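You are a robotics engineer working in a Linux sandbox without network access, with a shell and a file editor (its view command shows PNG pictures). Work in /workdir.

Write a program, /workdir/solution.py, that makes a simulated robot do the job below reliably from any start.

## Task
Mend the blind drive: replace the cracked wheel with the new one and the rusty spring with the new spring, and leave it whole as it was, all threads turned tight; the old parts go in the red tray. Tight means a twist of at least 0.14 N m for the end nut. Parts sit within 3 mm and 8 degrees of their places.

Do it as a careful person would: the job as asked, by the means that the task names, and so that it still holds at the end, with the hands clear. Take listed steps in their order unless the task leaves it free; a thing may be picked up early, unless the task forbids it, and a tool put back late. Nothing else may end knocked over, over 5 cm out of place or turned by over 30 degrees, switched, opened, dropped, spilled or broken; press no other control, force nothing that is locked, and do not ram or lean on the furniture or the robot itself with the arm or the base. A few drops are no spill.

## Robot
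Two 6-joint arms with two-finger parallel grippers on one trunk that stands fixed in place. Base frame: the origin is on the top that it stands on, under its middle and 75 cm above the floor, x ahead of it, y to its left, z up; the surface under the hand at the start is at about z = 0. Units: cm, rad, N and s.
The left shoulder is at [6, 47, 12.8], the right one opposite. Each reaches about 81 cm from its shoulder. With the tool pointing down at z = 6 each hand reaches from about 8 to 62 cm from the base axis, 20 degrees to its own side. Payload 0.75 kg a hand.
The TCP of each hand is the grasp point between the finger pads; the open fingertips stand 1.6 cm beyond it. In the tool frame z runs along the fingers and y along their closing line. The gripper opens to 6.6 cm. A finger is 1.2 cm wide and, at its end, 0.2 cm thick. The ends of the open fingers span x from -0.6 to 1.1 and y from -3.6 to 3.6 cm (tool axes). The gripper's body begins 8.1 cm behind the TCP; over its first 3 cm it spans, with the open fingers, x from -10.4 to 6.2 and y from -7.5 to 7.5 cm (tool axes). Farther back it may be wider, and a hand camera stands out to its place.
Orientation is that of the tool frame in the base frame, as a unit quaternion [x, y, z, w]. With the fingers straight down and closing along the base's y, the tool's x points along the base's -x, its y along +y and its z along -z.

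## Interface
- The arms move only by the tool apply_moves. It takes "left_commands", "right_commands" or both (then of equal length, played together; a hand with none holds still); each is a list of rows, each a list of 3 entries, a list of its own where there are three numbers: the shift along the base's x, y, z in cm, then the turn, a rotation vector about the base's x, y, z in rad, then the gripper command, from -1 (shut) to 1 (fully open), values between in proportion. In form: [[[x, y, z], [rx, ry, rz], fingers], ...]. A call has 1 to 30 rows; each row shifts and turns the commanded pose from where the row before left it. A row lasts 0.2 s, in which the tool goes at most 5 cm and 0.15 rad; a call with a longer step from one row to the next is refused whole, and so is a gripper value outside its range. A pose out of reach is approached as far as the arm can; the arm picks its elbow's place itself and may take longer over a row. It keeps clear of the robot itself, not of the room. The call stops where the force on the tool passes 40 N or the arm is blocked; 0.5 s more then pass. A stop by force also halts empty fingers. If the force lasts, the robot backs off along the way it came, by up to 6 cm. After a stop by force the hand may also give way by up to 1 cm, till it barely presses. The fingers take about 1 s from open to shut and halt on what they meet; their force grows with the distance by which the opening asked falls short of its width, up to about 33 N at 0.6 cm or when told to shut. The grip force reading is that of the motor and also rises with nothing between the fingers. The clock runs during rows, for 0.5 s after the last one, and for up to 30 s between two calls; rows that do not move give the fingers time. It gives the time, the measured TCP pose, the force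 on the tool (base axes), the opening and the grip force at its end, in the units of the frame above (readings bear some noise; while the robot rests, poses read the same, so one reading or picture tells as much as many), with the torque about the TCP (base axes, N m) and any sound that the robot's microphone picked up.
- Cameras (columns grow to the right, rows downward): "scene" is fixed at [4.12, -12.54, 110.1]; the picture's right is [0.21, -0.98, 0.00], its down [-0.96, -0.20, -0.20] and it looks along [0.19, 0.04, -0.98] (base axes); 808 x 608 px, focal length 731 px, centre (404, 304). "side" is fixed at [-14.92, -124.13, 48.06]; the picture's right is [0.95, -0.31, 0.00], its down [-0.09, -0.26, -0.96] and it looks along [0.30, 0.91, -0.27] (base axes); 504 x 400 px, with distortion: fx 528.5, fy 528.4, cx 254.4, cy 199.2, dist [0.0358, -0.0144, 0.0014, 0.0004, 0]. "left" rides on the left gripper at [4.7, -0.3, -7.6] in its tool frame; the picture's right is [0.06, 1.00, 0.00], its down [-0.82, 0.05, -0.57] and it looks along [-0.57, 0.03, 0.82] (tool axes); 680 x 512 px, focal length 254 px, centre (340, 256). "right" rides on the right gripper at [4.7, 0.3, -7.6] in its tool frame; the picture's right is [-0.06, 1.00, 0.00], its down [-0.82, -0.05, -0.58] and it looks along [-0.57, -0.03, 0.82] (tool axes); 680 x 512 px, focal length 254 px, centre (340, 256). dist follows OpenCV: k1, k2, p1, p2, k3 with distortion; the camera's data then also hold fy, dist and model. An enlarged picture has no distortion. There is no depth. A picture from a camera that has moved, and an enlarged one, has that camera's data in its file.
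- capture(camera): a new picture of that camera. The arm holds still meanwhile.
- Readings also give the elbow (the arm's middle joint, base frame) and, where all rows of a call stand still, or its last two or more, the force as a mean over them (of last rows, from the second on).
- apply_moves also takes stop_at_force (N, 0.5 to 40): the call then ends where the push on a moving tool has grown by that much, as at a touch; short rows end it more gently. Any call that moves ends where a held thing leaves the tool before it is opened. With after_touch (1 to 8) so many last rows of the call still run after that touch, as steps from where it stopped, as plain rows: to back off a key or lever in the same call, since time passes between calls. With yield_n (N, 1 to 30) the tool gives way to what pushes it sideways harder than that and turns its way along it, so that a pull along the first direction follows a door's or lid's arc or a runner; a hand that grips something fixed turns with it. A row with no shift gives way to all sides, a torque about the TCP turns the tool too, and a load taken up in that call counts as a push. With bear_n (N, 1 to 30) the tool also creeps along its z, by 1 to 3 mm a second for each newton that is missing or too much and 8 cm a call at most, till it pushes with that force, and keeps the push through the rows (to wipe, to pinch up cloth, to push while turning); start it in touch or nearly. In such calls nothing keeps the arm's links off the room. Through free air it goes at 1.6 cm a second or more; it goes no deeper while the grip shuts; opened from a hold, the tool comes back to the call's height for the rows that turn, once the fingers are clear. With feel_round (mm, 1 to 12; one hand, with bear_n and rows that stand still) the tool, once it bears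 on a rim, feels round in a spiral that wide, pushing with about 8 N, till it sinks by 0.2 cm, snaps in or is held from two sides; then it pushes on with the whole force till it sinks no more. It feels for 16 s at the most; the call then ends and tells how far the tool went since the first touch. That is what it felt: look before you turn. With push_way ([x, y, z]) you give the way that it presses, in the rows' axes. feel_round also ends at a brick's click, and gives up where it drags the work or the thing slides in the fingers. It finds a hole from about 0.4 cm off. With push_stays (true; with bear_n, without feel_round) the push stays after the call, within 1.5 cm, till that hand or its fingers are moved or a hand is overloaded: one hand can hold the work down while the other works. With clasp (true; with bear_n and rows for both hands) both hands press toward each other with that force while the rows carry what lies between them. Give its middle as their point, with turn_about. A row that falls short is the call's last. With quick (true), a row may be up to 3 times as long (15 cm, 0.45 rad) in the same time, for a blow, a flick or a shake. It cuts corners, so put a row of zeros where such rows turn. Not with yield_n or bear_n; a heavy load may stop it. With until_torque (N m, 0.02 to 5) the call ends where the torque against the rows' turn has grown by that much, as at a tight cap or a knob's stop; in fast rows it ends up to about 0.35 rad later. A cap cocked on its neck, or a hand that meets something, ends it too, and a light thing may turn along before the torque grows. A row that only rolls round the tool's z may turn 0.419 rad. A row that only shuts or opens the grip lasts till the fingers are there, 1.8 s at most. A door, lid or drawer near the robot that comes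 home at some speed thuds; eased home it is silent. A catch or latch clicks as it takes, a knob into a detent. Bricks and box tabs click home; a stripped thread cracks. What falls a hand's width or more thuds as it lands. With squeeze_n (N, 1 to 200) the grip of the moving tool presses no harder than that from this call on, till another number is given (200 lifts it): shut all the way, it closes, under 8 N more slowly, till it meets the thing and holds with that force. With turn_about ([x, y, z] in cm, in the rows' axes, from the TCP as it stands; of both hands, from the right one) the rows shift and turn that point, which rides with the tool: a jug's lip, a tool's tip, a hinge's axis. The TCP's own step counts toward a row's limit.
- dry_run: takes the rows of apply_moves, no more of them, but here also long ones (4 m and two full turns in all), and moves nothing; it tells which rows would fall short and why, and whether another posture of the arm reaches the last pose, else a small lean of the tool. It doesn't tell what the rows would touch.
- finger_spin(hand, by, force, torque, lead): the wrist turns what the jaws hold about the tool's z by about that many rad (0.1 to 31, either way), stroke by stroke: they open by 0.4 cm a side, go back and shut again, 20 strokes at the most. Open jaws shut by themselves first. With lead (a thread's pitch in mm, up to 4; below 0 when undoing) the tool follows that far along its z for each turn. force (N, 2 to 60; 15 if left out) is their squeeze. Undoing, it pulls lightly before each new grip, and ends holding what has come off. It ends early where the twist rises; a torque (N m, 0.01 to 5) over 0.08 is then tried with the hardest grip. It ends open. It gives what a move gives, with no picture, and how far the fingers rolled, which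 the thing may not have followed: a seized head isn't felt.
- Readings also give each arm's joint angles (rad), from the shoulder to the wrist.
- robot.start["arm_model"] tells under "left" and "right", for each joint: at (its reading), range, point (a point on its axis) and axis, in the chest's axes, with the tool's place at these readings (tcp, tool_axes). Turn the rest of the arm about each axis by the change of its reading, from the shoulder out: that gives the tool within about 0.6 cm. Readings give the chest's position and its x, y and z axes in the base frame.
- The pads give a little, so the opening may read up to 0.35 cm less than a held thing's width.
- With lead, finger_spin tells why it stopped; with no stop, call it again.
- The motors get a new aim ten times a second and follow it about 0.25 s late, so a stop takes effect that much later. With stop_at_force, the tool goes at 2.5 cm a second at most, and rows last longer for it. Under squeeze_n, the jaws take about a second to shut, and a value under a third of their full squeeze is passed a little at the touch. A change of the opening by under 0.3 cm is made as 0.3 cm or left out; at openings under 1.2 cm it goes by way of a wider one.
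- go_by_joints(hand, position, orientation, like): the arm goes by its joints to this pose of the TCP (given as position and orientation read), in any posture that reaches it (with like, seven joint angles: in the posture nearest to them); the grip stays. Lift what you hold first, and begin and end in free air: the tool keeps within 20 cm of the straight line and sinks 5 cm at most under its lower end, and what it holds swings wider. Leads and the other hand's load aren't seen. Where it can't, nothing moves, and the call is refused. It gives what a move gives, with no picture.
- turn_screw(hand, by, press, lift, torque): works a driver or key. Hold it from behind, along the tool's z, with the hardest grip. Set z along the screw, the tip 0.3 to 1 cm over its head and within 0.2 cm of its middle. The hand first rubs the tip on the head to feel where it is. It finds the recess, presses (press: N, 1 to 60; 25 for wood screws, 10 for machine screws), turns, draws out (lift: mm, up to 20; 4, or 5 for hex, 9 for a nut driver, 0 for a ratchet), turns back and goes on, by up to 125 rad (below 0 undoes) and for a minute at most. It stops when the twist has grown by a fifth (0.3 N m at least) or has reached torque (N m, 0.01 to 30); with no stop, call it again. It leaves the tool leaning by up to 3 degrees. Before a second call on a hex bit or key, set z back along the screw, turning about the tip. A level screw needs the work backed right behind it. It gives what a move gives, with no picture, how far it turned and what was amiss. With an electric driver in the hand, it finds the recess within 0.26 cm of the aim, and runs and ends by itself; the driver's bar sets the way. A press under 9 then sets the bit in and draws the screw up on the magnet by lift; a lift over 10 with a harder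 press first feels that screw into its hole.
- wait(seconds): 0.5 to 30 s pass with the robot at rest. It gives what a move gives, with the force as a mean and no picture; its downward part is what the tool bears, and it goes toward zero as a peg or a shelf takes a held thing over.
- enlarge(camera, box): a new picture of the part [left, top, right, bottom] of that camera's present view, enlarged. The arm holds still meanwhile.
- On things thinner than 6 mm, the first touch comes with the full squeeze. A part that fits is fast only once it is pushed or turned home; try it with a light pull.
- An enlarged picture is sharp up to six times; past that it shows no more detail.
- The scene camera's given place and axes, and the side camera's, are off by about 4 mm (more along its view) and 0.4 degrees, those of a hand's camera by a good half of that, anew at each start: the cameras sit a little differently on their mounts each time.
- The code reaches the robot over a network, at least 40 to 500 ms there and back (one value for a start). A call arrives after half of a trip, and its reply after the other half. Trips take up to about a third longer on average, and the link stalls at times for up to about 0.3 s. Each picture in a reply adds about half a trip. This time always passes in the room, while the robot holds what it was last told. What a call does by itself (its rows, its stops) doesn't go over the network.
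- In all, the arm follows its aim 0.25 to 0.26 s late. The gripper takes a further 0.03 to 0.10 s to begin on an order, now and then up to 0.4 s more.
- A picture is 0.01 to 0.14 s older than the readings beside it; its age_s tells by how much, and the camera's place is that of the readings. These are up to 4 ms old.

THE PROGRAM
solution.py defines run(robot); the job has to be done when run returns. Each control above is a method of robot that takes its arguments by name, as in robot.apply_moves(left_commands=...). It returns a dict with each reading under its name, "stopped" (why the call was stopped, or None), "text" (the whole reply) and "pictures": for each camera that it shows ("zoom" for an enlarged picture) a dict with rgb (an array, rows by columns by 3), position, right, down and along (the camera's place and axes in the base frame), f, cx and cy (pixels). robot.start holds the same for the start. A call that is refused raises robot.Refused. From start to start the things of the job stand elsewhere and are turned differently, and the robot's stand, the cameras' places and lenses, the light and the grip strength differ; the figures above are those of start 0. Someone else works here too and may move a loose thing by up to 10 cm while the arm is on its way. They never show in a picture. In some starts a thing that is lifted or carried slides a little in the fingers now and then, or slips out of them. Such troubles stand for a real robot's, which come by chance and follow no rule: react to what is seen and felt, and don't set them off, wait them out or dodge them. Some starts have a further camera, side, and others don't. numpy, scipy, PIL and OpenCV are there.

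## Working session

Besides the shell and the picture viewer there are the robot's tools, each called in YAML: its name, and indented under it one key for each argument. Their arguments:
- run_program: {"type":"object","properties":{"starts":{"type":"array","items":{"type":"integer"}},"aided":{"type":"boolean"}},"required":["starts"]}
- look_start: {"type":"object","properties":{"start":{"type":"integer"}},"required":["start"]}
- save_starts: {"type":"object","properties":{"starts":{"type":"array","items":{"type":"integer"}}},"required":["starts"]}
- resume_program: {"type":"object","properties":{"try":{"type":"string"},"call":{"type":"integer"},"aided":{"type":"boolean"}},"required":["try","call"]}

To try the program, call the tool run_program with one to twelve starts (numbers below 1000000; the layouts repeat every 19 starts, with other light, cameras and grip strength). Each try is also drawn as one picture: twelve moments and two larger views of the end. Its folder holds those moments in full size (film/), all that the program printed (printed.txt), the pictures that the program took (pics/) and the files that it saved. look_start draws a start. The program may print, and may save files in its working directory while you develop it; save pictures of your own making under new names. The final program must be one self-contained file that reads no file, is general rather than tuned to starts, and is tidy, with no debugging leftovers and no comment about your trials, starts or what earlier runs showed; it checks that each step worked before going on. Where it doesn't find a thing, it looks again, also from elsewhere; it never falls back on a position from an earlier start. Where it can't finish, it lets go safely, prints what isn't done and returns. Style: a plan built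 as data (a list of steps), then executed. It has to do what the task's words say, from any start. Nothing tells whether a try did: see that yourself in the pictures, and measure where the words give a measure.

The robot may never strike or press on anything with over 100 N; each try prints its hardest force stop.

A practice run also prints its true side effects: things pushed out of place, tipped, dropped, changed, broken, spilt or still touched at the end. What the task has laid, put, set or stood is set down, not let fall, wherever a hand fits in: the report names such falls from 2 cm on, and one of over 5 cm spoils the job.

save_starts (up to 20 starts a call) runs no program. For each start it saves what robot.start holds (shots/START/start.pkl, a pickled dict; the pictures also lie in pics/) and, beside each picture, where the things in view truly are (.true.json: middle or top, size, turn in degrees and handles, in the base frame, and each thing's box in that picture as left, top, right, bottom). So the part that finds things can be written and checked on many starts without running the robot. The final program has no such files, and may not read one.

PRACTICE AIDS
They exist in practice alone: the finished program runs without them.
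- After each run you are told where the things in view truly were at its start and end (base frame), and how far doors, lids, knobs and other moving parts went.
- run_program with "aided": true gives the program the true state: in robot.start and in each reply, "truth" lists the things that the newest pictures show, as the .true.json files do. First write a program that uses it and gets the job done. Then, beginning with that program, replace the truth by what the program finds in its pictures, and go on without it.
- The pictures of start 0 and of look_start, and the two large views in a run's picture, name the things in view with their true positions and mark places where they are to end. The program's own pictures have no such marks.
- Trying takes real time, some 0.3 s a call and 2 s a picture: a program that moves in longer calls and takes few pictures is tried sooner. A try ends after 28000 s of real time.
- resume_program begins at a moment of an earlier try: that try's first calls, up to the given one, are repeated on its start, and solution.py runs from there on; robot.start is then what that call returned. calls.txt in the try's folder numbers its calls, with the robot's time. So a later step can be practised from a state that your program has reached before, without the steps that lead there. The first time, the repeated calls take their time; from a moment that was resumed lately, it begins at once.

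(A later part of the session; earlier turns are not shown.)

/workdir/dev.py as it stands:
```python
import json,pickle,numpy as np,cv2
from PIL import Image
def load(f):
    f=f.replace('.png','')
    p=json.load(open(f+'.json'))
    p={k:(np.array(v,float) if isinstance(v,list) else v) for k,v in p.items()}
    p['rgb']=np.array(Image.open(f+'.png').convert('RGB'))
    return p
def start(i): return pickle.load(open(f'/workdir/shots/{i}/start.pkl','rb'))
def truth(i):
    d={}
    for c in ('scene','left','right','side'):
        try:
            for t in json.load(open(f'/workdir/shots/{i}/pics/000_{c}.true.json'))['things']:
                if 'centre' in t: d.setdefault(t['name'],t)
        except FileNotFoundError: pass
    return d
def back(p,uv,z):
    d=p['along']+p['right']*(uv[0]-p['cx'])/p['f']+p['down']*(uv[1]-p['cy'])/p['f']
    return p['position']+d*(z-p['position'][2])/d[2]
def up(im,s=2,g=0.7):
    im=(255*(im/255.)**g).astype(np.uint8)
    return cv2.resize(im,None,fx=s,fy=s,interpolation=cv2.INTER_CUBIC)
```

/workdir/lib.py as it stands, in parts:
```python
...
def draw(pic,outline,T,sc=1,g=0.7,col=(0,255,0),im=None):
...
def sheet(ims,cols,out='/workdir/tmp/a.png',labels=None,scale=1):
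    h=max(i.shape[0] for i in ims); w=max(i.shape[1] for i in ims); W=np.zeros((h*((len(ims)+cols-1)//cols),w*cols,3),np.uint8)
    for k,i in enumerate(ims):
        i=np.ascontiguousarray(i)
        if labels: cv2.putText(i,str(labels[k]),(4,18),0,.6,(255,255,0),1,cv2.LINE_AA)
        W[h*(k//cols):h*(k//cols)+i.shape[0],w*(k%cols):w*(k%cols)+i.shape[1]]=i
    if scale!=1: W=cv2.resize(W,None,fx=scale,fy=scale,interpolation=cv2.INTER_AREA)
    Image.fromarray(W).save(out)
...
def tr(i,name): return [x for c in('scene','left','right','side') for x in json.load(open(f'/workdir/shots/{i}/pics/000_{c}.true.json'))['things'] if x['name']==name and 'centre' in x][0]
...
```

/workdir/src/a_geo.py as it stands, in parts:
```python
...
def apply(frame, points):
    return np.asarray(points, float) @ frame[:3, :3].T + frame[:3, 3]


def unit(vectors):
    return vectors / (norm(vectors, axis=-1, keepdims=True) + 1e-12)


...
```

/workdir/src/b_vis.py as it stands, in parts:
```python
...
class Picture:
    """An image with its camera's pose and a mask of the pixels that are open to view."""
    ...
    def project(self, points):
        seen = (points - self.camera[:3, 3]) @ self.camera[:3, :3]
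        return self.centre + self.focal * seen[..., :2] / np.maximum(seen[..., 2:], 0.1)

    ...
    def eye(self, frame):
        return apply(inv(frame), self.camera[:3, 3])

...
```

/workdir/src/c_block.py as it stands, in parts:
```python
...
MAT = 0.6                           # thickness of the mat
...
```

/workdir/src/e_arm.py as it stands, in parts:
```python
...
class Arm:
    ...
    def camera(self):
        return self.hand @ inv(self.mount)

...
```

```bash
cd /workdir && echo == 7616; grep -m1 -B32 -A4 "===== recover" runs/025_start7616/trace.txt | cut -c1-160; echo == 7604; awk '/new spring hand -> pin/{n++} n>=2' runs/025_start7604/trace.txt | head -75 | cut -c1-160
```

```text
== 7616
[254]    see block 0.95 224 at [36.81 15.55  0.59] tilt [0.4 0.1] off [ 0.3  0.3 -0.1 -0.1  0.4 -0. ]
[254]    see new wheel see_in_hand 0.78 148 at [36.91 15.4  11.48] tilt [-0.3  0.1] off [ 0.1 -0.  -0.1  0.1 -0.2  0. ]
[254]    see new wheel see_in_hand 0.78 148 at [36.91 15.4  11.48] tilt [-0.3  0.1] off [ 0.1 -0.  -0.1  9.2  6.9 -0.1]
[255] l move [36.92 15.47 14.3 ]  miss [-1.6  1.2 -2.2  0.5  0.3 -0.1] F [-1.  2. -1.] open 2.65
[256] l move [36.92 15.47 14.1 ]  miss [-0.3  0.4 -0.3  0.3  0.1 -0.2] F [ 1. -2.  0.] open 2.65
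[257] l move [36.92 15.47 14.  ]  miss [ 0.2 -0.7  0.9 -0.  -0.  -0.1] F [ 3. -2.  1.] open 2.65
[258] l move [36.92 15.47 13.66] touch miss [ 0.6 -0.7  1.1 -0.3 -0.3 -0. ] F [ 0. -1.  1.] open 2.65
[259] l move [36.92 15.47 13.25] touch miss [ 1.6 -0.1  1.1 -0.2 -0.1 -0.1] F [-0. -1.  2.] open 2.65
[260] l move [36.92 15.47 12.83] touch miss [ 0.4 -1.1  0.3 -0.2 -0.1  0.2] F [1. 0. 1.] open 2.65
[261] l move [36.92 15.47 12.41] touch miss [ 0.2 -1.2  1.2 -0.2 -0.1 -0. ] F [ 0. -0.  1.] open 2.65
[262] l move [36.92 15.47 12.  ] touch miss [ 0.6 -0.5  1.2 -0.2 -0.1 -0.3] F [ 0. -1.  1.] open 2.65
[263] l move [36.92 15.47 11.58] touch miss [0.2 0.2 2.  0.  0.1 0.1] F [1. 0. 5.] open 2.65
[264] l move [36.92 15.47 11.16] touch miss [ 0.7 -0.4  5.4 -0.3 -0.2  0.1] F [ 0.  1. 10.] open 2.65
[265] l move [37.   15.44 12.1 ] touch miss [ 0.6 -1.4 -0.5  0.   0.1  0. ] F [-4.  4. -2.] open 2.65
[266] l move [37.   15.44 11.65] touch miss [ 0.2 -1.6  1.7 -0.1  0.  -0. ] F [ 3. -3.  2.] open 2.65
[267] l move [37.   15.44 11.26] touch miss [ 0.7 -0.9  4.7 -0.3 -0.2 -0. ] F [-1.  0. 10.] open 2.65
[268] l move [36.87 15.55 12.13] touch miss [ 1.1 -1.2 -4.1 -0.1  0.1  0. ] F [ 5. -4. -4.] open 2.62
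[269] l move [36.87 15.55 11.32] touch miss [ 0.8 -1.3  1.6 -0.2 -0.2  0.1] F [ 2. -3. -0.] open 2.62
[270] l move [36.87 15.55 10.92] touch miss [ 1.1 -1.1  1.2 -0.3 -0.1 -0.1] F [-0. -2.  2.] open 2.62
[271] l move [36.87 15.55 10.52] touch miss [ 0.9 -1.2  2.8 -0.3 -0.1  0.1] F [1. 2. 5.] open 2.62
[272] l move [36.87 15.55 10.12] touch miss [ 1.1 -0.9  5.2 -0.4 -0.1  0.1] F [ 0.  1. 11.] open 2.62
[273] l move [36.91 15.38 11.04] touch miss [ 0.8  0.5 -3.8  0.5  0.2  0.3] F [-3.  4. -5.] open 2.62
[274] l move [36.91 15.38 10.25] touch miss [ 0.7  0.6  4.   0.  -0.  -0. ] F [2. 0. 4.] open 2.62
[275] l move [36.91 15.38  9.84] touch miss [ 0.5  0.8  5.8 -0.2 -0.2  0.1] F [-1.  2.  6.] open 2.62
[276] l move [36.98 15.54 10.81] touch miss [-0.3 -1.2  0.3  0.1  0.1  0.2] F [-2.  2. -2.] open 2.62
[277] l move [36.98 15.54 10.45] touch miss [-0.2 -1.   2.5 -0.1  0.2 -0.2] F [-0. -0. -0.] open 2.62
[278] l move [36.98 15.54 10.05] touch miss [-0.1 -0.8  3.  -0.3 -0.1  0.1] F [-1.  1.  4.] open 2.62
[279] l move [36.98 15.54  9.66] touch miss [-0.3 -0.8  4.5 -0.4 -0.1 -0. ] F [-2.  0.  7.] open 2.62
[280] l move [36.83 15.45 10.51] touch miss [ 1.2 -0.3  0.3 -0.  -0.1  0.3] F [ 1.  0. -3.] open 2.62
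[281] l move [36.83 15.45 10.14] touch miss [ 1.   0.   1.8 -0.2 -0.2 -0. ] F [1. 1. 3.] open 2.62
[282] l move [36.83 15.45  9.74] touch miss [ 0.9  0.   4.4 -0.2 -0.3  0.3] F [1. 2. 4.] open 2.62
[283] l move [36.83 15.45  9.34] touch miss [ 0.9 -0.1  6.8 -0.1 -0.2 -0. ] F [-1.  4.  7.] open 2.62
[283] ===== recover
[284] l fingers (0,) 2.62
[285] l move [36.93 15.45 16.5 ] touch miss [-0.4 -2.7 -0.1  0.  -0.1  0.1] F [ 1. -0. -3.] open 2.62
[285] ===== new wheel hand -> pin
[286]    spot [25.2 23.6  0.6]
== 7604
[303] ===== new spring hand -> pin
[304] r move [25.76 -6.77 16.68]  miss [ 0.7  1.1  4.7  0.4 -0.3 -0.2] F [ 2.  6. -0.] open 1.7
[305]    see block 0.90 353 at [25.82 -6.75  0.6 ] tilt [0. 0.] off [ 0.4 -0.3 -0.  -0.   0.  -0.1]
[306] r move [25.75 -6.78 14.49]  miss [ 1.4 -0.2 -2.5  0.  -0.1  0.1] F [1. 1. 2.] open 1.7
[307] r move [25.75 -6.78 13.89]  miss [ 0.5  0.4 -0.  -0.1  0.2  0. ] F [1. 0. 2.] open 1.7
[308]    see block 0.95 268 at [25.77 -6.69  0.6 ] tilt [ 0.1 -0.2] off [ 0.   0.  -0.   0.2  0.1  0.1]
[309] r move [25.72 -6.8  13.69]  miss [-1.4 -0.4  0.5  0.   0.2 -0.1] F [3. 6. 0.] open 1.7
[310] r move [25.72 -6.8  13.49]  miss [ 0.1 -1.1 -0.9  0.1  0.1 -0.1] F [0. 1. 2.] open 1.7
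[311] r move [25.72 -6.8  13.39]  miss [-1.4 -1.  -1.6 -0.4  0.  -0.1] F [-2. -4. -1.] open 1.7
[312] r move [25.72 -6.8  13.39]  miss [-0.3  1.7  0.9  0.3 -0.2 -0. ] F [-0. -0. -0.] open 1.7
[313] r move [25.72 -6.8  13.39]  miss [ 1.  -1.1 -0.8 -0.   0.  -0. ] F [2. 4. 0.] open 1.7
[314] r move [25.72 -6.8  13.39]  miss [ 1.1 -0.9  0.2 -0.2  0.1 -0. ] F [-2. -5. -2.] open 1.7
[315] r move [25.72 -6.8  13.  ] touch miss [-0.1 -0.4  0.6  0.1 -0.1  0. ] F [1. 0. 2.] open 1.7
[316] r move [25.72 -6.8  12.59] touch miss [-0.3  0.1  0.6  0.1 -0.1  0. ] F [1. 0. 2.] open 1.7
[317] r move [25.72 -6.8  12.18] touch miss [-0.5 -0.4  0.4  0.1 -0.1  0. ] F [-0.  1.  1.] open 1.7
[318] r move [25.72 -6.8  11.77] touch miss [-0.2  0.4  0.6  0.1 -0.   0. ] F [-1. -0.  2.] open 1.7
[319] r move [25.72 -6.8  11.36] touch miss [-0.2  0.1  0.   0.1 -0.   0.2] F [-1.  1.  1.] open 1.7
[320] r move [25.72 -6.8  10.95] touch miss [-0.2  0.2 -0.7 -0.1 -0.   0. ] F [0. 0. 2.] open 1.7
[321] r move [25.72 -6.8  10.54] touch miss [ 0.6  1.3  0.1  0.3 -0.2  0. ] F [-0.  1.  3.] open 1.7
[322] r move [25.72 -6.8  10.13] touch miss [ 0.2  1.6  1.2  0.5 -0.3 -0.1] F [1. 5. 3.] open 1.7
[323] r move [25.72 -6.8   9.72] touch miss [ 0.2  1.7  2.5  0.5 -0.2  0. ] F [1. 3. 2.] open 1.7
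[324] r move [25.72 -6.8   9.31] touch miss [ 0.4  1.8  2.7  0.8 -0.4  0.2] F [1. 4. 2.] open 1.7
[325] r move [25.72 -6.8   8.9 ] touch miss [ 0.3  1.8  3.3  0.8 -0.4  0. ] F [0. 4. 3.] open 1.7
[326] r move [25.72 -6.8   8.49] touch miss [ 0.3  1.6  2.9  0.8 -0.4  0. ] F [1. 4. 2.] open 1.7
[327] r move [25.72 -6.8   8.08] touch miss [ 0.2  1.6  3.7  0.8 -0.4  0. ] F [0. 4. 3.] open 1.7
[328] r move [25.72 -6.8   7.67] touch miss [ 0.2  1.6  3.1  0.6 -0.3  0. ] F [1. 3. 2.] open 1.7
[329] r move [25.72 -6.8   7.26] touch miss [ 0.2  1.7  3.5  0.9 -0.4  0. ] F [2. 5. 2.] open 1.7
[329] ===== recover
[330] r fingers (0,) 1.7
[331] r move [25.74 -6.64 16.5 ] touch miss [ 0.2 -1.6  0.7  0.  -0.2 -0.1] F [-0.  0. -3.] open 1.7
[331] ===== new spring hand -> pin
[332]    spot [ 12.  -28.    0.6]
[333] r move [ 11.98 -28.05   7.41]  miss [-2.8 -1.8  4.2  0.5 -0.2  0.5] F [1. 0. 1.] open 1.7
[334] r move [ 11.98 -28.05   3.91]  miss [-0.4  2.4  0.1 -0.   0.   0.1] F [-1.  1.  2.] open 1.7
[335] r move [ 11.98 -28.05   3.01] touch miss [-0.2  1.3 -1.2 -0.   0.1  0.2] F [-1.  1.  1.] open 1.7
[336] r move [ 11.98 -28.05   2.71] touch miss [-0.   1.3 -0.2 -0.2  0.1  0.2] F [0. 1. 1.] open 1.7
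[337] r move [ 11.98 -28.05   2.41] touch miss [ 0.   0.6 -0.9 -0.3  0.  -0. ] F [0. 1. 2.] open 1.7
[338] r move [ 11.98 -28.05   2.11] touch miss [ 0.3  0.5  0.1 -0.3  0.  -0. ] F [0. 1. 1.] open 1.7
[339] r move [ 11.98 -28.05   1.81] touch miss [ 0.3  0.8 -0.5 -0.3  0.1 -0.2] F [ 1. -0.  2.] open 1.7
[340] r move [ 11.98 -28.05   1.51] touch miss [-0.2  0.4  0.6 -0.3  0.1 -0.2] F [-2. -0. 14.] open 1.7
[340] ===== recover
[341] r fingers (0,) 1.7
[342] r move [ 11.96 -28.02  16.5 ] touch miss [ 1.2  1.5  1.1  0.6 -0.1 -0.4] F [-0. -1. -3.] open 1.7
[342] ===== new spring hand -> pin
[344] r move [ 27.74 -43.72  21.  ]  miss [ 1.3 -1.6 -2.9 -0.1  0.3 -0.4] F [-2. -0. -2.] open 1.7
[345]    spot [38.  -3.6  0.6]
[346] r move [37.94 -3.59  7.41]  miss [ 1.2  0.  -6.5 -0.2  0.1  0. ] F [1. 1. 1.] open 1.7
[347] r move [37.94 -3.59  3.91]  miss [ 0.1 -1.2 -0.6 -0.2  0.1  0. ] F [0. 0. 2.] open 1.7
[348] r move [37.94 -3.59  3.01] touch miss [-0.5 -0.5 -0.8  0.2 -0.1  0. ] F [1. 1. 2.] open 1.7
[349] r move [37.94 -3.59  2.71] touch miss [-0.6 -1.  -1.2 -0.2  0.   0. ] F [-4. -6. -0.] open 1.7
[350] r move [37.94 -3.59  2.41] touch miss [ 0.4  0.4 -0.4  0.1 -0.2  0. ] F [-3. -5.  1.] open 1.7
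[351] r move [37.94 -3.59  2.11] touch miss [ 0.7  1.1  0.2  0.2 -0.2  0.2] F [-2. -1.  4.] open 1.7
[352] r move [37.94 -3.59  1.81] touch miss [ 0.7  1.1  3.2  0.2 -0.2  0.2] F [1. 1. 9.] open 1.7
[353] r move [37.94 -3.59  1.51] touch miss [ 0.6  1.   6.2  0.3 -0.2  0.2] F [ 1.  0. 12.] open 1.7
[355] r fingers (3.0,) 2.99
[356] r move [38.02 -3.48  4.24]  miss [-0.3 -1.7 -2.7 -0.4  0.1 -0.2] F [ 0.  1. -2.] open 2.99
[357] r move [38.08 -3.48  7.  ]  miss [ 0.1  2.4  1.5  0.1 -0.3  0. ] F [-0.  0. -2.] open 6.6
[358]    see new spring inspect 0.58 99 at [38.1  -3.46 -0.08] tilt [0.2 0. ] off [ 0.1  0.2  0.9 -0.   0.2  0. ]
[358] ===== new spring table -> pin
[359] r move [38.1  -3.46  7.  ]  miss [ 0.   1.4  0.2 -0.1 -0.3  0. ] F [4. 8. 0.] open 6.6
[360]    see new spring inspect 0.53 91 at [38.13 -3.46 -0.06] tilt [0.2 0. ] off [ 0.3  0.   0.2 -0.   0.2  0. ]
[361] r move [38.13 -3.46  3.87]  miss [-0.6 -1.6 -1.1  0.   0.2  0. ] F [2. 1. 2.] open 3.1
[362] r move [38.13 -3.46  2.97]  miss [ 0.2 -0.2  0.6  0.2 -0.1 -0.2] F [0. 1. 2.] open 3.1
[363] r move [38.13 -3.46  2.37]  miss [-0.1 -1.3 -0.  -0.3  0.1 -0.1] F [1. 0. 2.] open 3.1
[364] r move [38.13 -3.46  2.07]  miss [-0.6 -1.6  0.6 -0.4  0.1 -0.2] F [-3. -2.  4.] open 3.08
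[365] r move [38.13 -3.46  2.07]  miss [-0.4 -0.1  0.3 -0.1 -0.   0.1] F [-1. -2.  6.] open 3.13
[366] r fingers (0,) 1.68
[367] r move [38.18 -3.46  6.11]  miss [ 0.2  0.5 -2.9  0.2  0.   0.1] F [-0. -0. -3.] open 1.68
[367] ===== new spring hand -> pin
[368] r move [25.76 -6.7  16.54]  miss [ 0.7  3.1  6.3  0.9 -0.4 -0.2] F [2. 4. 1.] open 1.68
[369]    see block 0.91 362 at [25.73 -6.78  0.62] tilt [0.1 0. ] off [-0.1 -0.3  0.2 -0.   0.1 -0.1]
[370] r move [25.73 -6.72 14.35]  miss [-1.4 -0.7 -3.1 -0.4  0.2  0.2] F [0. 0. 1.] open 1.68
[371] r move [25.73 -6.72 13.75]  miss [-0.9  0.  -1.  -0.4  0.3  0.2] F [0. 1. 2.] open 1.68
[372]    see block 0.94 264 at [25.73 -6.75  0.59] tilt [ 0.  -0.2] off [ 0.2 -0.2 -0.1  0.2  0.   0.1]
[373] r move [25.71 -6.74 13.55]  miss [ 0.4 -1.1  0.8  0.3 -0.1  0.1] F [2. 6. 0.] open 1.68
```

```bash
cd /workdir && awk '/new spring unknown/{n++} n>=1' runs/025_start7604/trace.txt | head -48 | cut -c1-160; grep -h "spring inspect" runs/02[15]_*/trace.txt | awk '{for(i=1;i<=NF;i++) if($i=="tilt") print $3, $6, $(i-1), $(i-2)}' | tr -d '[]' | awk '{z=$3; if (z !~ /[0-9]/) z=$4; printf "%s:%s:%s  ", substr($1,1,1),$2,z}' | fold -w 200
```

```text
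[271] ===== new spring unknown -> pin
[272] r move [ 27.74 -43.72  21.  ]  miss [-0.8 -0.7  8.7  0.1 -1.2 -0. ] F [ 1. -0. -2.] open 6.6
[274]    see new spring find_part 0.64 112 at [31.48 22.38  0.53] tilt [-0.2 -0.1] off [ 0.2 -0.9 -0.7  0.1 -0.2 -0. ]
[274] ===== new spring table -> pin
[275] l move [31.46 22.47  7.  ]  miss [-1.8  0.5 -5.8  0.5  0.6 -0.1] F [-0.  0.  2.] open 6.6
[276]    see new spring inspect 0.76 130 at [31.84 22.96  0.48] tilt [-0.3  0.3] off [ 3.8  4.9 -1.2 -0.3 -0.3 -0. ]
[277] l move [31.84 22.96  4.41]  miss [-0.1 -1.1 -1.5  0.1  0.2 -0.5] F [ 0. -1.  2.] open 3.1
[278] l move [31.84 22.96  3.51]  miss [ 0.3 -0.3  0.4 -0.2  0.   0. ] F [-0. -1.  1.] open 3.1
[279] l move [31.84 22.96  2.91]  miss [-0.2  1.  -0.9  0.1  0.1 -0. ] F [-1.  0.  0.] open 3.1
[280] l move [31.84 22.96  2.61]  miss [-0.3  0.4  0.   0.1  0.1 -0. ] F [1. 0. 1.] open 3.1
[281] l fingers (0,) 1.7
[282] l move [31.74 22.86  6.55]  miss [ 1.5 -1.4  2.6 -0.1  0.  -0.1] F [ 0.  1. -3.] open 1.7
[282] ===== new spring hand -> pin
[283]    spot [23.6  6.8  0.6]
[284] l move [23.61  6.8   7.17]  miss [ 0.3  1.3 -2.   0.1  0.1 -0.1] F [-0. -0.  1.] open 1.7
[285] l move [23.61  6.8   3.67]  miss [ 0.7 -0.3  0.3  0.1  0.1 -0.1] F [1. 0. 2.] open 1.7
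[286] l move [23.61  6.8   2.77] touch miss [ 0.3  0.  -0.8  0.   0.1 -0.1] F [1. 0. 2.] open 1.7
[287] l move [23.61  6.8   2.47] touch miss [ 0.4 -0.2  0.6  0.   0.1 -0.1] F [0. 0. 8.] open 1.7
[288] l move [23.61  6.8   2.17] touch miss [ 0.4 -0.5  3.1 -0.  -0.  -0.2] F [-0.  1.  9.] open 1.7
[289] l move [23.61  6.8   1.87] touch miss [ 0.8 -1.1  4.9 -0.5 -0.2 -0. ] F [ 1.  2. 10.] open 1.7
[291] l fingers (3.0,) 2.99
[292] l move [23.72  6.58  4.48]  miss [-1.2  1.1 -2.5  0.1  0.1  0. ] F [-1.  1. -3.] open 2.99
[293] l move [23.7   6.63  7.  ]  miss [-0.1 -1.   1.4 -0.2  0.1  0.2] F [ 1.  0. -3.] open 6.6
[294]    see new spring inspect 0.73 125 at [23.78  6.73  0.45] tilt [-0.1  0.3] off [ 0.8  1.   1.5 -0.3 -0.1 -0. ]
[294] ===== new spring table -> pin
[295] l move [27.74 43.7  21.  ]  miss [-2.6  1.5  5.4 -0.2 -1.   0.3] F [-0.  1. -2.] open 6.6
[296] r move [23.78  6.73  7.  ]  miss [ -0.4   1.3 -13.6  -0.5   0.2   0.3] F [-4. -9. -2.] open 6.6
[297]    see new spring inspect 0.65 112 at [23.34  6.97 -0.08] tilt [0.  0.2] off [-4.4  2.4 -5.2 -0.2  0.   0. ]
[298] r move [23.34  6.97  3.85]  miss [ 0.6 -1.3 -1.2 -0.1  0.1  0.2] F [ 3.  8. -0.] open 3.06
[299] r move [23.34  6.97  2.95]  miss [-0.3  1.1  4.2  0.5 -0.2  0.2] F [1. 1. 2.] open 3.06
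[300] r move [23.34  6.97  2.35]  miss [ 0.3  0.3  0.4  0.2  0.  -0. ] F [0. 1. 2.] open 3.06
[301] r move [23.34  6.97  2.05]  miss [ 0.1  0.2  1.6  0.1  0.1 -0.2] F [1. 2. 7.] open 3.06
[302] r fingers (0,) 1.7
[303] r move [23.51  6.87  6.23]  miss [-0.3  0.1 -1.4 -0.2  0.3  0.1] F [-1.  1. -3.] open 1.7
[303] ===== new spring hand -> pin
[304] r move [25.76 -6.77 16.68]  miss [ 0.7  1.1  4.7  0.4 -0.3 -0.2] F [ 2.  6. -0.] open 1.7
[305]    see block 0.90 353 at [25.82 -6.75  0.6 ] tilt [0. 0.] off [ 0.4 -0.3 -0.  -0.   0.  -0.1]
[306] r move [25.75 -6.78 14.49]  miss [ 1.4 -0.2 -2.5  0.  -0.1  0.1] F [1. 1. 2.] open 1.7
[307] r move [25.75 -6.78 13.89]  miss [ 0.5  0.4 -0.  -0.1  0.2  0. ] F [1. 0. 2.] open 1.7
[308]    see block 0.95 268 at [25.77 -6.69  0.6 ] tilt [ 0.1 -0.2] off [ 0.   0.  -0.   0.2  0.1  0.1]
[309] r move [25.72 -6.8  13.69]  miss [-1.4 -0.4  0.5  0.   0.2 -0.1] F [3. 6. 0.] open 1.7
[310] r move [25.72 -6.8  13.49]  miss [ 0.1 -1.1 -0.9  0.1  0.1 -0.1] F [0. 1. 2.] open 1.7
[311] r move [25.72 -6.8  13.39]  miss [-1.4 -1.  -1.6 -0.4  0.  -0.1] F [-2. -4. -1.] open 1.7
[312] r move [25.72 -6.8  13.39]  miss [-0.3  1.7  0.9  0.3 -0.2 -0. ] F [-0. -0. -0.] open 1.7
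[313] r move [25.72 -6.8  13.39]  miss [ 1.  -1.1 -0.8 -0.   0.  -0. ] F [2. 4. 0.] open 1.7
[314] r move [25.72 -6.8  13.39]  miss [ 1.1 -0.9  0.2 -0.2  0.1 -0. ] F [-2. -5. -2.] open 1.7
[315] r move [25.72 -6.8  13.  ] touch miss [-0.1 -0.4  0.6  0.1 -0.1  0. ] F [1. 0. 2.] open 1.7
[316] r move [25.72 -6.8  12.59] touch miss [-0.3  0.1  0.6  0.1 -0.1  0. ] F [1. 0. 2.] open 1.7
r:0.66:0.6  r:0.77:0.55  r:0.65:1.09  n:0.57:0.76  r:0.75:0.51  r:0.69:0.85  r:0.58:1.25  n:0.71:0.39  r:0.70:0.49  r:0.63:0.87  r:0.65:1.27  n:0.00:0.18  n:0.59:0.52  r:0.69:1.04  n:0.71:0.49  n:0.67
:0.37  n:0.75:0.4  r:0.67:0.95  r:0.64:1.  n:0.53:0.47  n:0.54:0.41  n:0.78:0.43  r:0.71:0.52  r:0.71:0.6  r:0.61:1.03  n:0.58:0.39  r:0.74:0.85  r:0.65:1.03  r:0.64:0.45  r:0.71:0.59  r:0.62:1.01  n:
0.55:0.11  r:0.69:0.69  r:0.66:0.61  r:0.61:1.04  n:0.71:0.43  r:0.69:0.98  n:0.68:0.37  n:0.71:0.48  n:0.75:0.36  r:0.73:0.48  r:0.67:0.72  r:0.64:1.08  n:0.60:0.15  r:0.72:0.53  r:0.72:0.61  r:0.64:
1.15  n:0.62:0.59  r:0.58:1.04  n:0.71:0.4  n:0.71:0.46  n:0.68:0.46  r:0.62:0.97  n:0.76:0.48  n:0.73:0.45  n:0.65:-0.08  n:0.58:-0.08  n:0.53:-0.06  r:0.69:0.45  r:0.73:0.82  r:0.60:1.21  n:0.67:0.5
8  r:0.64:1.01  n:0.67:0.43  n:0.77:0.44  n:0.68:0.47  r:0.68:1.08  n:0.63:0.45  n:0.68:0.49  n:0.65:0.14  n:0.68:-0.5  n:0.65:-0.45  r:0.74:0.58  r:0.64:0.44  r:0.60:0.7  n:0.66:0.33  r:0.66:0.43  r:
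0.05:0.61  r:0.64:0.68  r:0.62:1.01  n:0.71:0.51  r:0.61:0.5  r:0.08:0.58  r:0.47:0.74  r:0.56:0.67  r:0.65:0.81  n:0.71:0.49  r:0.71:0.37  r:0.75:0.61  r:0.68:1.1  n:0.63:0.27  r:0.67:0.53  r:0.76:0.
59  r:0.73:0.89  n:0.63:0.38  r:0.71:0.5  r:0.75:0.63  r:0.62:0.99  n:0.66:0.46  
```

```bash
cd /workdir && cat > tmp/spr.py <<'E'
import sys; sys.path.insert(0,'/workdir')
from lib import *
V=[]
for run in sorted(glob.glob('/workdir/runs/02[15]_*')):
    for f in sorted(glob.glob(run+'/v*.pkl')):
        d=pickle.load(open(f,'rb'))
        if d['tag'].endswith('spring inspect') and d['support']>.3: d['run']=run[-4:]; V.append(d)
pickle.dump(V,open('/workdir/tmp/springs.pkl','wb')); print(len(V))
N=sorted([d for d in V if d['tag'][0]=='n'],key=lambda d:d['pose'][2,3]); ims=[];L=[]
for d in N[:9]+N[-3:]:
    p=Picture(cv2.imdecode(d['jpg'],1),d['focal'],d['centre'],d['camera'],cv2.imdecode(d['open'],0))
    im=draw(p,lambda e:d['edges'],d['pose'],sc=2); c=(p.project(apply(d['pose'],(0,0,.9)))*2).astype(int); r=int(2*1.9*p.focal/norm(d['pose'][:3,3]-p.camera[:3,3]))
    ims.append(cv2.resize(cv2.getRectSubPix(im,(2*r,2*r),tuple(map(float,c))),(330,330),interpolation=cv2.INTER_AREA)); L.append('%s %d z%.2f s%.2f'%(d['run'],d['call'],d['pose'][2,3],d['support']))
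sheet(ims,4,labels=L)
E
python3 tmp/spr.py
```

```text
96
```

View /workdir/tmp/a.png

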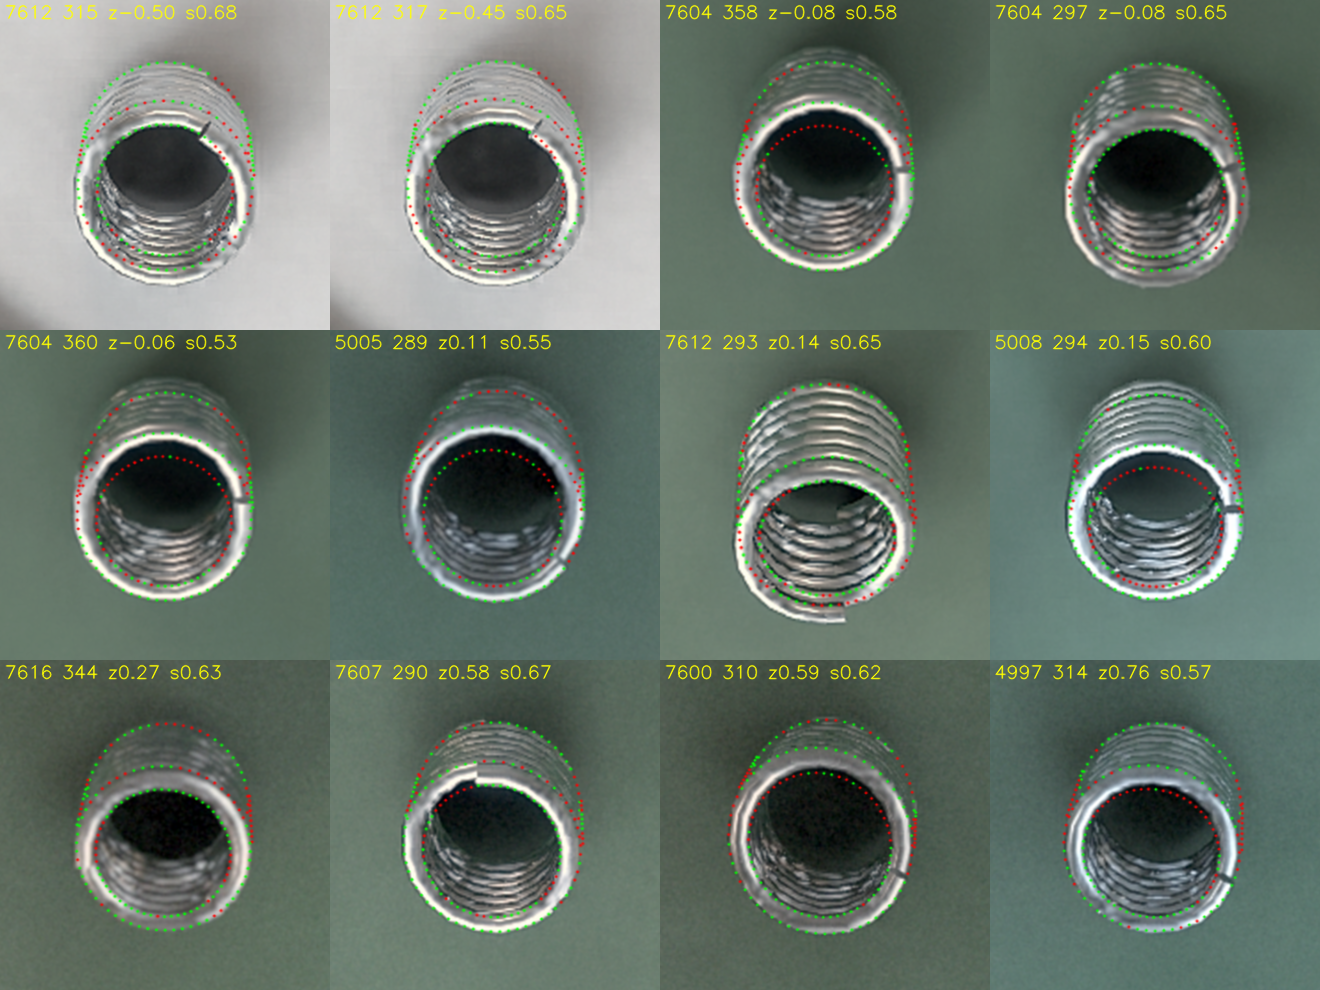

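```bash
cd /workdir && cat > tmp/spr2.py <<'E'
import sys; sys.path.insert(0,'/workdir')
from lib import *
R=[]
for run in sorted(glob.glob('/workdir/runs/02[15]_*')):
    i=int(run[-4:])%19; first={}
    for f in sorted(glob.glob(run+'/v*.pkl')):
        d=pickle.load(open(f,'rb'))
        if d['tag'] in('new spring inspect','new wheel inspect') and d['support']>.45 and (d['tag'] not in first or first[d['tag']]['call']==d['call'] and d['support']>1.15*first[d['tag']]['support']): first[d['tag']]=d
    if len(first)<2: continue
    s,w=first['new spring inspect'],first['new wheel inspect']
    ow=apply(w['pose'],(0,0,1.3))-tr(i,'new wheel')['centre']; p=s['pose'][:3,3]; eye=s['camera'][:3,3]
    q=eye+(p-eye)*(eye[2]-MAT)/(eye[2]-p[2]); t=np.r_[tr(i,'new spring')['centre'][:2],.6]
    u=unit((p-eye)*[1,1,0])
    if norm(ow)<2 and norm(p-t)<2: R.append(((p-t-ow)@u,(q-t-ow)@u,ow[2],p[2])); print(run[-4:],np.round(R[-1],2))
R=np.array(R); print(R.mean(0),R.std(0))
E
python3 tmp/spr2.py
```

```text
4997 [-0.16 -0.1   0.11  0.76]
4998 [ 0.05 -0.02  0.03  0.39]
5000 [ 0.   -0.03  0.09  0.49]
5002 [0.19 0.14 0.02 0.47]
5003 [ 0.33  0.25 -0.04  0.39]
5005 [ 0.24  0.09 -0.02  0.11]
5006 [-0.02 -0.08  0.13  0.43]
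5008 [0.35 0.15 0.03 0.15]
7600 [-0.13 -0.14  0.14  0.59]
7603 [ 0.08  0.   -0.06  0.4 ]
7604 [0.05 0.   0.04 0.48]
7607 [0.05 0.05 0.04 0.58]
7610 [0.11 0.05 0.03 0.43]
7612 [0.09 0.05 0.13 0.45]
7613 [-0.19 -0.28  0.    0.33]
7614 [0.09 0.06 0.13 0.51]
7615 [ 0.07  0.03 -0.01  0.49]
7616 [0.24 0.12 0.04 0.27]
7617 [ 0.04 -0.05 -0.04  0.38]
7618 [-0.19 -0.23  0.05  0.46]
[0.065 0.003 0.042 0.428] [0.151 0.124 0.06  0.141]
```

```bash
cd /workdir && grep "see block\|=====" runs/025_start7604/trace.txt | awk '{ if ($2=="=====") printf "\n%s %s %s %s: ", $1,$3,$4,$5; else {gsub(/[\[\]]/," "); printf "(%s,%s) ", $7,$8} }' | grep "(" ; echo; sed -n '/end nut pin -> tight/,$p' runs/025_start7604/trace.txt | grep -v "see\|fingers" | cut -c1-150 | head -70
```

```text
[6] end nut pin: (25.21,-7.47) (25.61,-7.13) (26.31,-6.71) (26.01,-6.68) (25.95,-6.8) (25.92,-6.8) (25.9,-6.81) (25.84,-6.99) (25.85,-7.) (25.83,-6.96) 
[94] brass collar pin: (25.95,-6.9) (25.98,-6.9) 
[120] tube adapter pin: (25.97,-6.91) (26.01,-6.9) 
[147] rusty spring pin: (26.01,-6.92) (26.02,-6.92) 
[173] cracked wheel pin: (25.99,-6.93) (26.02,-6.91) 
[206] new wheel table: (24.73,-6.88) (25.88,-6.81) 
[238] new wheel hand: (25.81,-6.71) (25.82,-6.72) 
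[269] new wheel likely: (25.78,-6.73) 
[303] new spring hand: (25.82,-6.75) (25.77,-6.69) 
[367] new spring hand: (25.73,-6.78) (25.73,-6.75) 
[393] new spring likely: (25.68,-6.8) 
[405] tube adapter hand: (25.7,-6.81) (25.65,-6.79) 
[434] tube adapter likely: (25.65,-6.8) 
[447] brass collar hand: (25.69,-6.8) (25.62,-6.79) 
[466] brass collar likely: (25.6,-6.81) 
[476] end nut hand: (25.66,-6.83) (25.55,-6.81) 
[491] end nut likely: (25.56,-6.8) 
[493] end nut pin: (25.53,-6.82) (25.46,-6.81) (25.46,-6.85) (25.42,-6.89) (25.41,-6.91) (25.26,-7.25) (25.24,-7.28) (25.13,-7.41) 

[493] ===== end nut pin -> tight
[495] r move [25.56 -6.79 14.11]  miss [0.8 0.1 0.8 0.2 0.3 0. ] F [1. 1. 2.] open 6.6
[497] r move [25.5  -6.82 13.39]  miss [ 0.4  0.3 -1.5 -0.1  0.2 -0. ] F [1. 1. 2.] open 4.21
[498] r move [25.5  -6.82 12.49]  miss [-0.4 -1.3 -0.1 -0.   0.1 -0. ] F [1. 1. 2.] open 4.21
[499] r move [25.5  -6.82 11.99]  miss [-0.2 -0.4  1.3 -0.   0.1  0. ] F [0. 0. 2.] open 4.21
[500] r move [25.5  -6.82 11.79]  miss [-0.1 -0.5 -0.1  0.1  0.   0. ] F [0. 0. 1.] open 4.21
[502] r move [25.48 -6.86 11.65] touch miss [-0.   0.1  0.8  0.   0.  -0. ] F [1. 2. 9.] open 2.71
[503] r roll -5.62 to -2.794 went [ 0.6 -0.6 -1.3] twist -0.087 F [ 0. -1.  6.] open 2.71 False
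[505] r roll 5.59 to 2.794 went [-4.7 -0.8 -5.2] twist 0.031 F [-1. -1. -1.] open 4.12 False
[507] r move [25.46 -6.82 11.68]  miss [ 0.3 -0.5 -0.3 -0.2  0.   0.2] F [-0. -0. -3.] open 4.12
[509] r move [25.54 -6.87 11.6 ] touch miss [-0.1  0.1  0.7 -0.  -0.   0.1] F [1. 4. 2.] open 2.71
[510] r roll -5.63 to -2.792 went [ 0.1 -0.9 -0.9] twist -0.078 F [ 0. -0.  1.] open 2.71 False
[512] r roll 5.59 to 2.790 went [0.5 0.8 0.2] twist 0.030 F [2. 3. 1.] open 4.12 False
[514] r move [25.44 -6.86 11.58]  miss [ 0.2 -0.4  0.3 -0.1  0.3  0. ] F [1. 3. 0.] open 4.12
[516] r move [25.52 -6.94 11.51] touch miss [ 0.  -0.   0.8  0.1  0.   0.1] F [2. 3. 0.] open 2.76
[517] r roll -5.63 to -2.794 went [-0.  -0.1 -0.9] twist -0.083 F [ 0. -0. -0.] open 2.76 False
[519] r roll 5.60 to 2.799 went [0.2 1.3 1.1] twist 0.040 F [ 0.  2. -1.] open 4.07 False
[521] r move [25.41 -6.89 11.42]  miss [ 0.6 -0.3  1.7 -0.2  0.2  0.5] F [-1. -1.  1.] open 4.07
[522] r move [25.41 -6.89 11.42]  miss [ 0.8  1.4  0.3  0.4 -0.   0.4] F [2. 4. 0.] open 4.07
[523] r move [25.41 -6.89 11.42]  miss [ 0.1  0.6  0.1  0.1  0.1 -0. ] F [ 3.  4. -1.] open 4.07
[525] r move [25.47 -6.96 11.37] touch miss [-0.1 -0.   0.7  0.1  0.  -0.1] F [4. 3. 4.] open 2.76
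[526] r roll -5.62 to -2.796 went [ 0.4 -0.5 -1.1] twist -0.095 F [3. 2. 0.] open 2.76 False
[528] r roll 5.59 to 2.784 went [-1.9  0.5 -0.6] twist 0.057 F [-1. -2. -0.] open 4.05 False
[530] r move [25.41 -6.91 11.32]  miss [ 1.7  1.4  1.4  0.1  0.1 -0.3] F [-2. -3. -0.] open 4.05
[531] r move [25.41 -6.91 11.32]  miss [ 1.8  1.4  1.6  0.1 -0.2 -0. ] F [3. 5. 0.] open 4.05
[532] r move [25.41 -6.91 11.32]  miss [-1.2  0.9 -1.3  0.   0.   0.2] F [ 3.  6. -1.] open 4.05
[533] r move [25.41 -6.91 11.32]  miss [-1.4  0.4 -0.7  0.   0.  -0. ] F [ 1.  2. -2.] open 4.05
[535] r move [25.37 -7.06 11.17] touch miss [ 0.1 -0.1  0.7  0.2 -0.2  0. ] F [3. 6. 1.] open 2.69
[536] r roll -5.62 to -2.792 went [-0.3 -3.6 -0.8] twist -0.000 F [0. 2. 1.] open 2.69 False
[538] r roll 5.59 to 2.786 went [-0.2  0.1 -0.3] twist 0.048 F [ 0.  0. -1.] open 4.09 False
[540] r move [25.25 -7.24 11.22]  miss [-0.5 -1.8  1.8  0.1 -0.  -0.4] F [2. 6. 0.] open 4.09
[541] r move [25.25 -7.24 11.22]  miss [-1.5  0.5  0.9  0.   0.1  0.2] F [-2. -4. -1.] open 4.09
[542] r move [25.25 -7.24 11.22]  miss [-1.   0.2 -0.7 -0.2  0.1  0.3] F [-2. -2.  0.] open 4.09
[544] r move [25.22 -7.35 11.02] touch miss [ 0.1  0.   0.7 -0.  -0.   0. ] F [-2. -2.  4.] open 2.74
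[547] r roll -5.63 to -2.793 went [ 0.8 -0.8 -1.2] twist -0.062 F [ 1. -0.  5.] open 2.74 False
[549] r roll 5.60 to 2.790 went [-0.1  0.3 -1.8] twist 0.001 F [1. 1. 1.] open 4.14 False
[551] r move [25.24 -7.27 11.1 ]  miss [-0.  -0.6  1.1 -0.   0.2 -0.1] F [ 3.  4. -1.] open 4.14
[553] r move [25.22 -7.42 11.15] touch miss [ 0.  -0.   0.7  0.1  0.  -0. ] F [2. 4. 2.] open 2.76
[555]    STOP stopped in row 23 (right hand): the torque grew by the amount asked; the commanded pose is now the measured one
[555] r roll -5.63 to -1.313 went [ 1.1 -0.9 -0.9] twist 0.273 F [1. 2. 1.] open 2.76 True
[558] r roll 1.81 to 0.486 went [ 1.7  0.3 -3.8] twist 0.020 F [0. 0. 0.] open 4.07 False
[560] r move [25.18 -7.41 11.05]  miss [ 3.  -0.2 -3.2  0.3 -0.6 -0.2] F [-1.  1. -1.] open 4.07
[561] r move [25.18 -7.41 11.05]  miss [-0.2 -1.9 -2.9 -0.3  0.2 -0.1] F [ 0.  0. -2.] open 4.07
[562] r move [25.18 -7.41 11.05]  miss [ 0.9 -1.   0.  -0.2 -0.2  0.1] F [-0. -1. -2.] open 4.07
[563] r move [25.18 -7.41 11.05]  miss [ 0.8  2.8  0.9  0.7 -0.4  0.1] F [ 0. -1. -1.] open 4.07
[565] r roll -0.02 to 0.508 went [-0.  0.  0.] twist -0.232 F [ 0. -1. -0.] open 2.69 False
[566] r roll -0.02 to 0.493 went [ 0. -0.  0.] twist -0.251 F [-0. -2.  0.] open 2.69 False
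[567] r roll -0.02 to 0.470 went [ 0.1 -0.   0. ] twist -0.319 F [ 1. -1.  0.] open 2.69 False
[568] r roll -0.02 to 0.448 went [ 0.1 -0.   0. ] twist -0.309 F [ 1. -1. -0.] open 2.69 False
[569] r roll -0.02 to 0.426 went [ 0.1 -0.   0. ] twist -0.281 F [ 0. -3. -1.] open 2.69 False
[570] r roll -0.02 to 0.402 went [ 0.1 -0.   0. ] twist -0.340 F [-0. -3.  0.] open 2.69 False
[571] r roll -0.02 to 0.381 went [ 0.1 -0.   0. ] twist -0.330 F [ 0. -2.  1.] open 2.69 False
[572] r roll -0.02 to 0.360 went [ 0.  -0.1 -0.1] twist -0.299 F [-1. -2. -0.] open 2.69 False
[573] r roll -0.02 to 0.334 went [0.1 0.  0. ] twist -0.319 F [-0. -3.  1.] open 2.69 False
[574] r roll -0.02 to 0.319 went [-0.   0.2  0. ] twist -0.408 F [ 1. -0.  1.] open 2.69 False
[575] ===== recover
[577] r move [25.25 -7.05 16.5 ] touch miss [ 0.1 -1.1 -5.1 -0.3  0.2 -0.2] F [-0. -0. -3.] open 3.91
[577] ===== recover
[579] r move [ 27.74 -43.72  21.  ]  miss [-3.6  0.8  0.9 -0.1 -1.   0.1] F [ 0. -0. -0.] open 5.11
```

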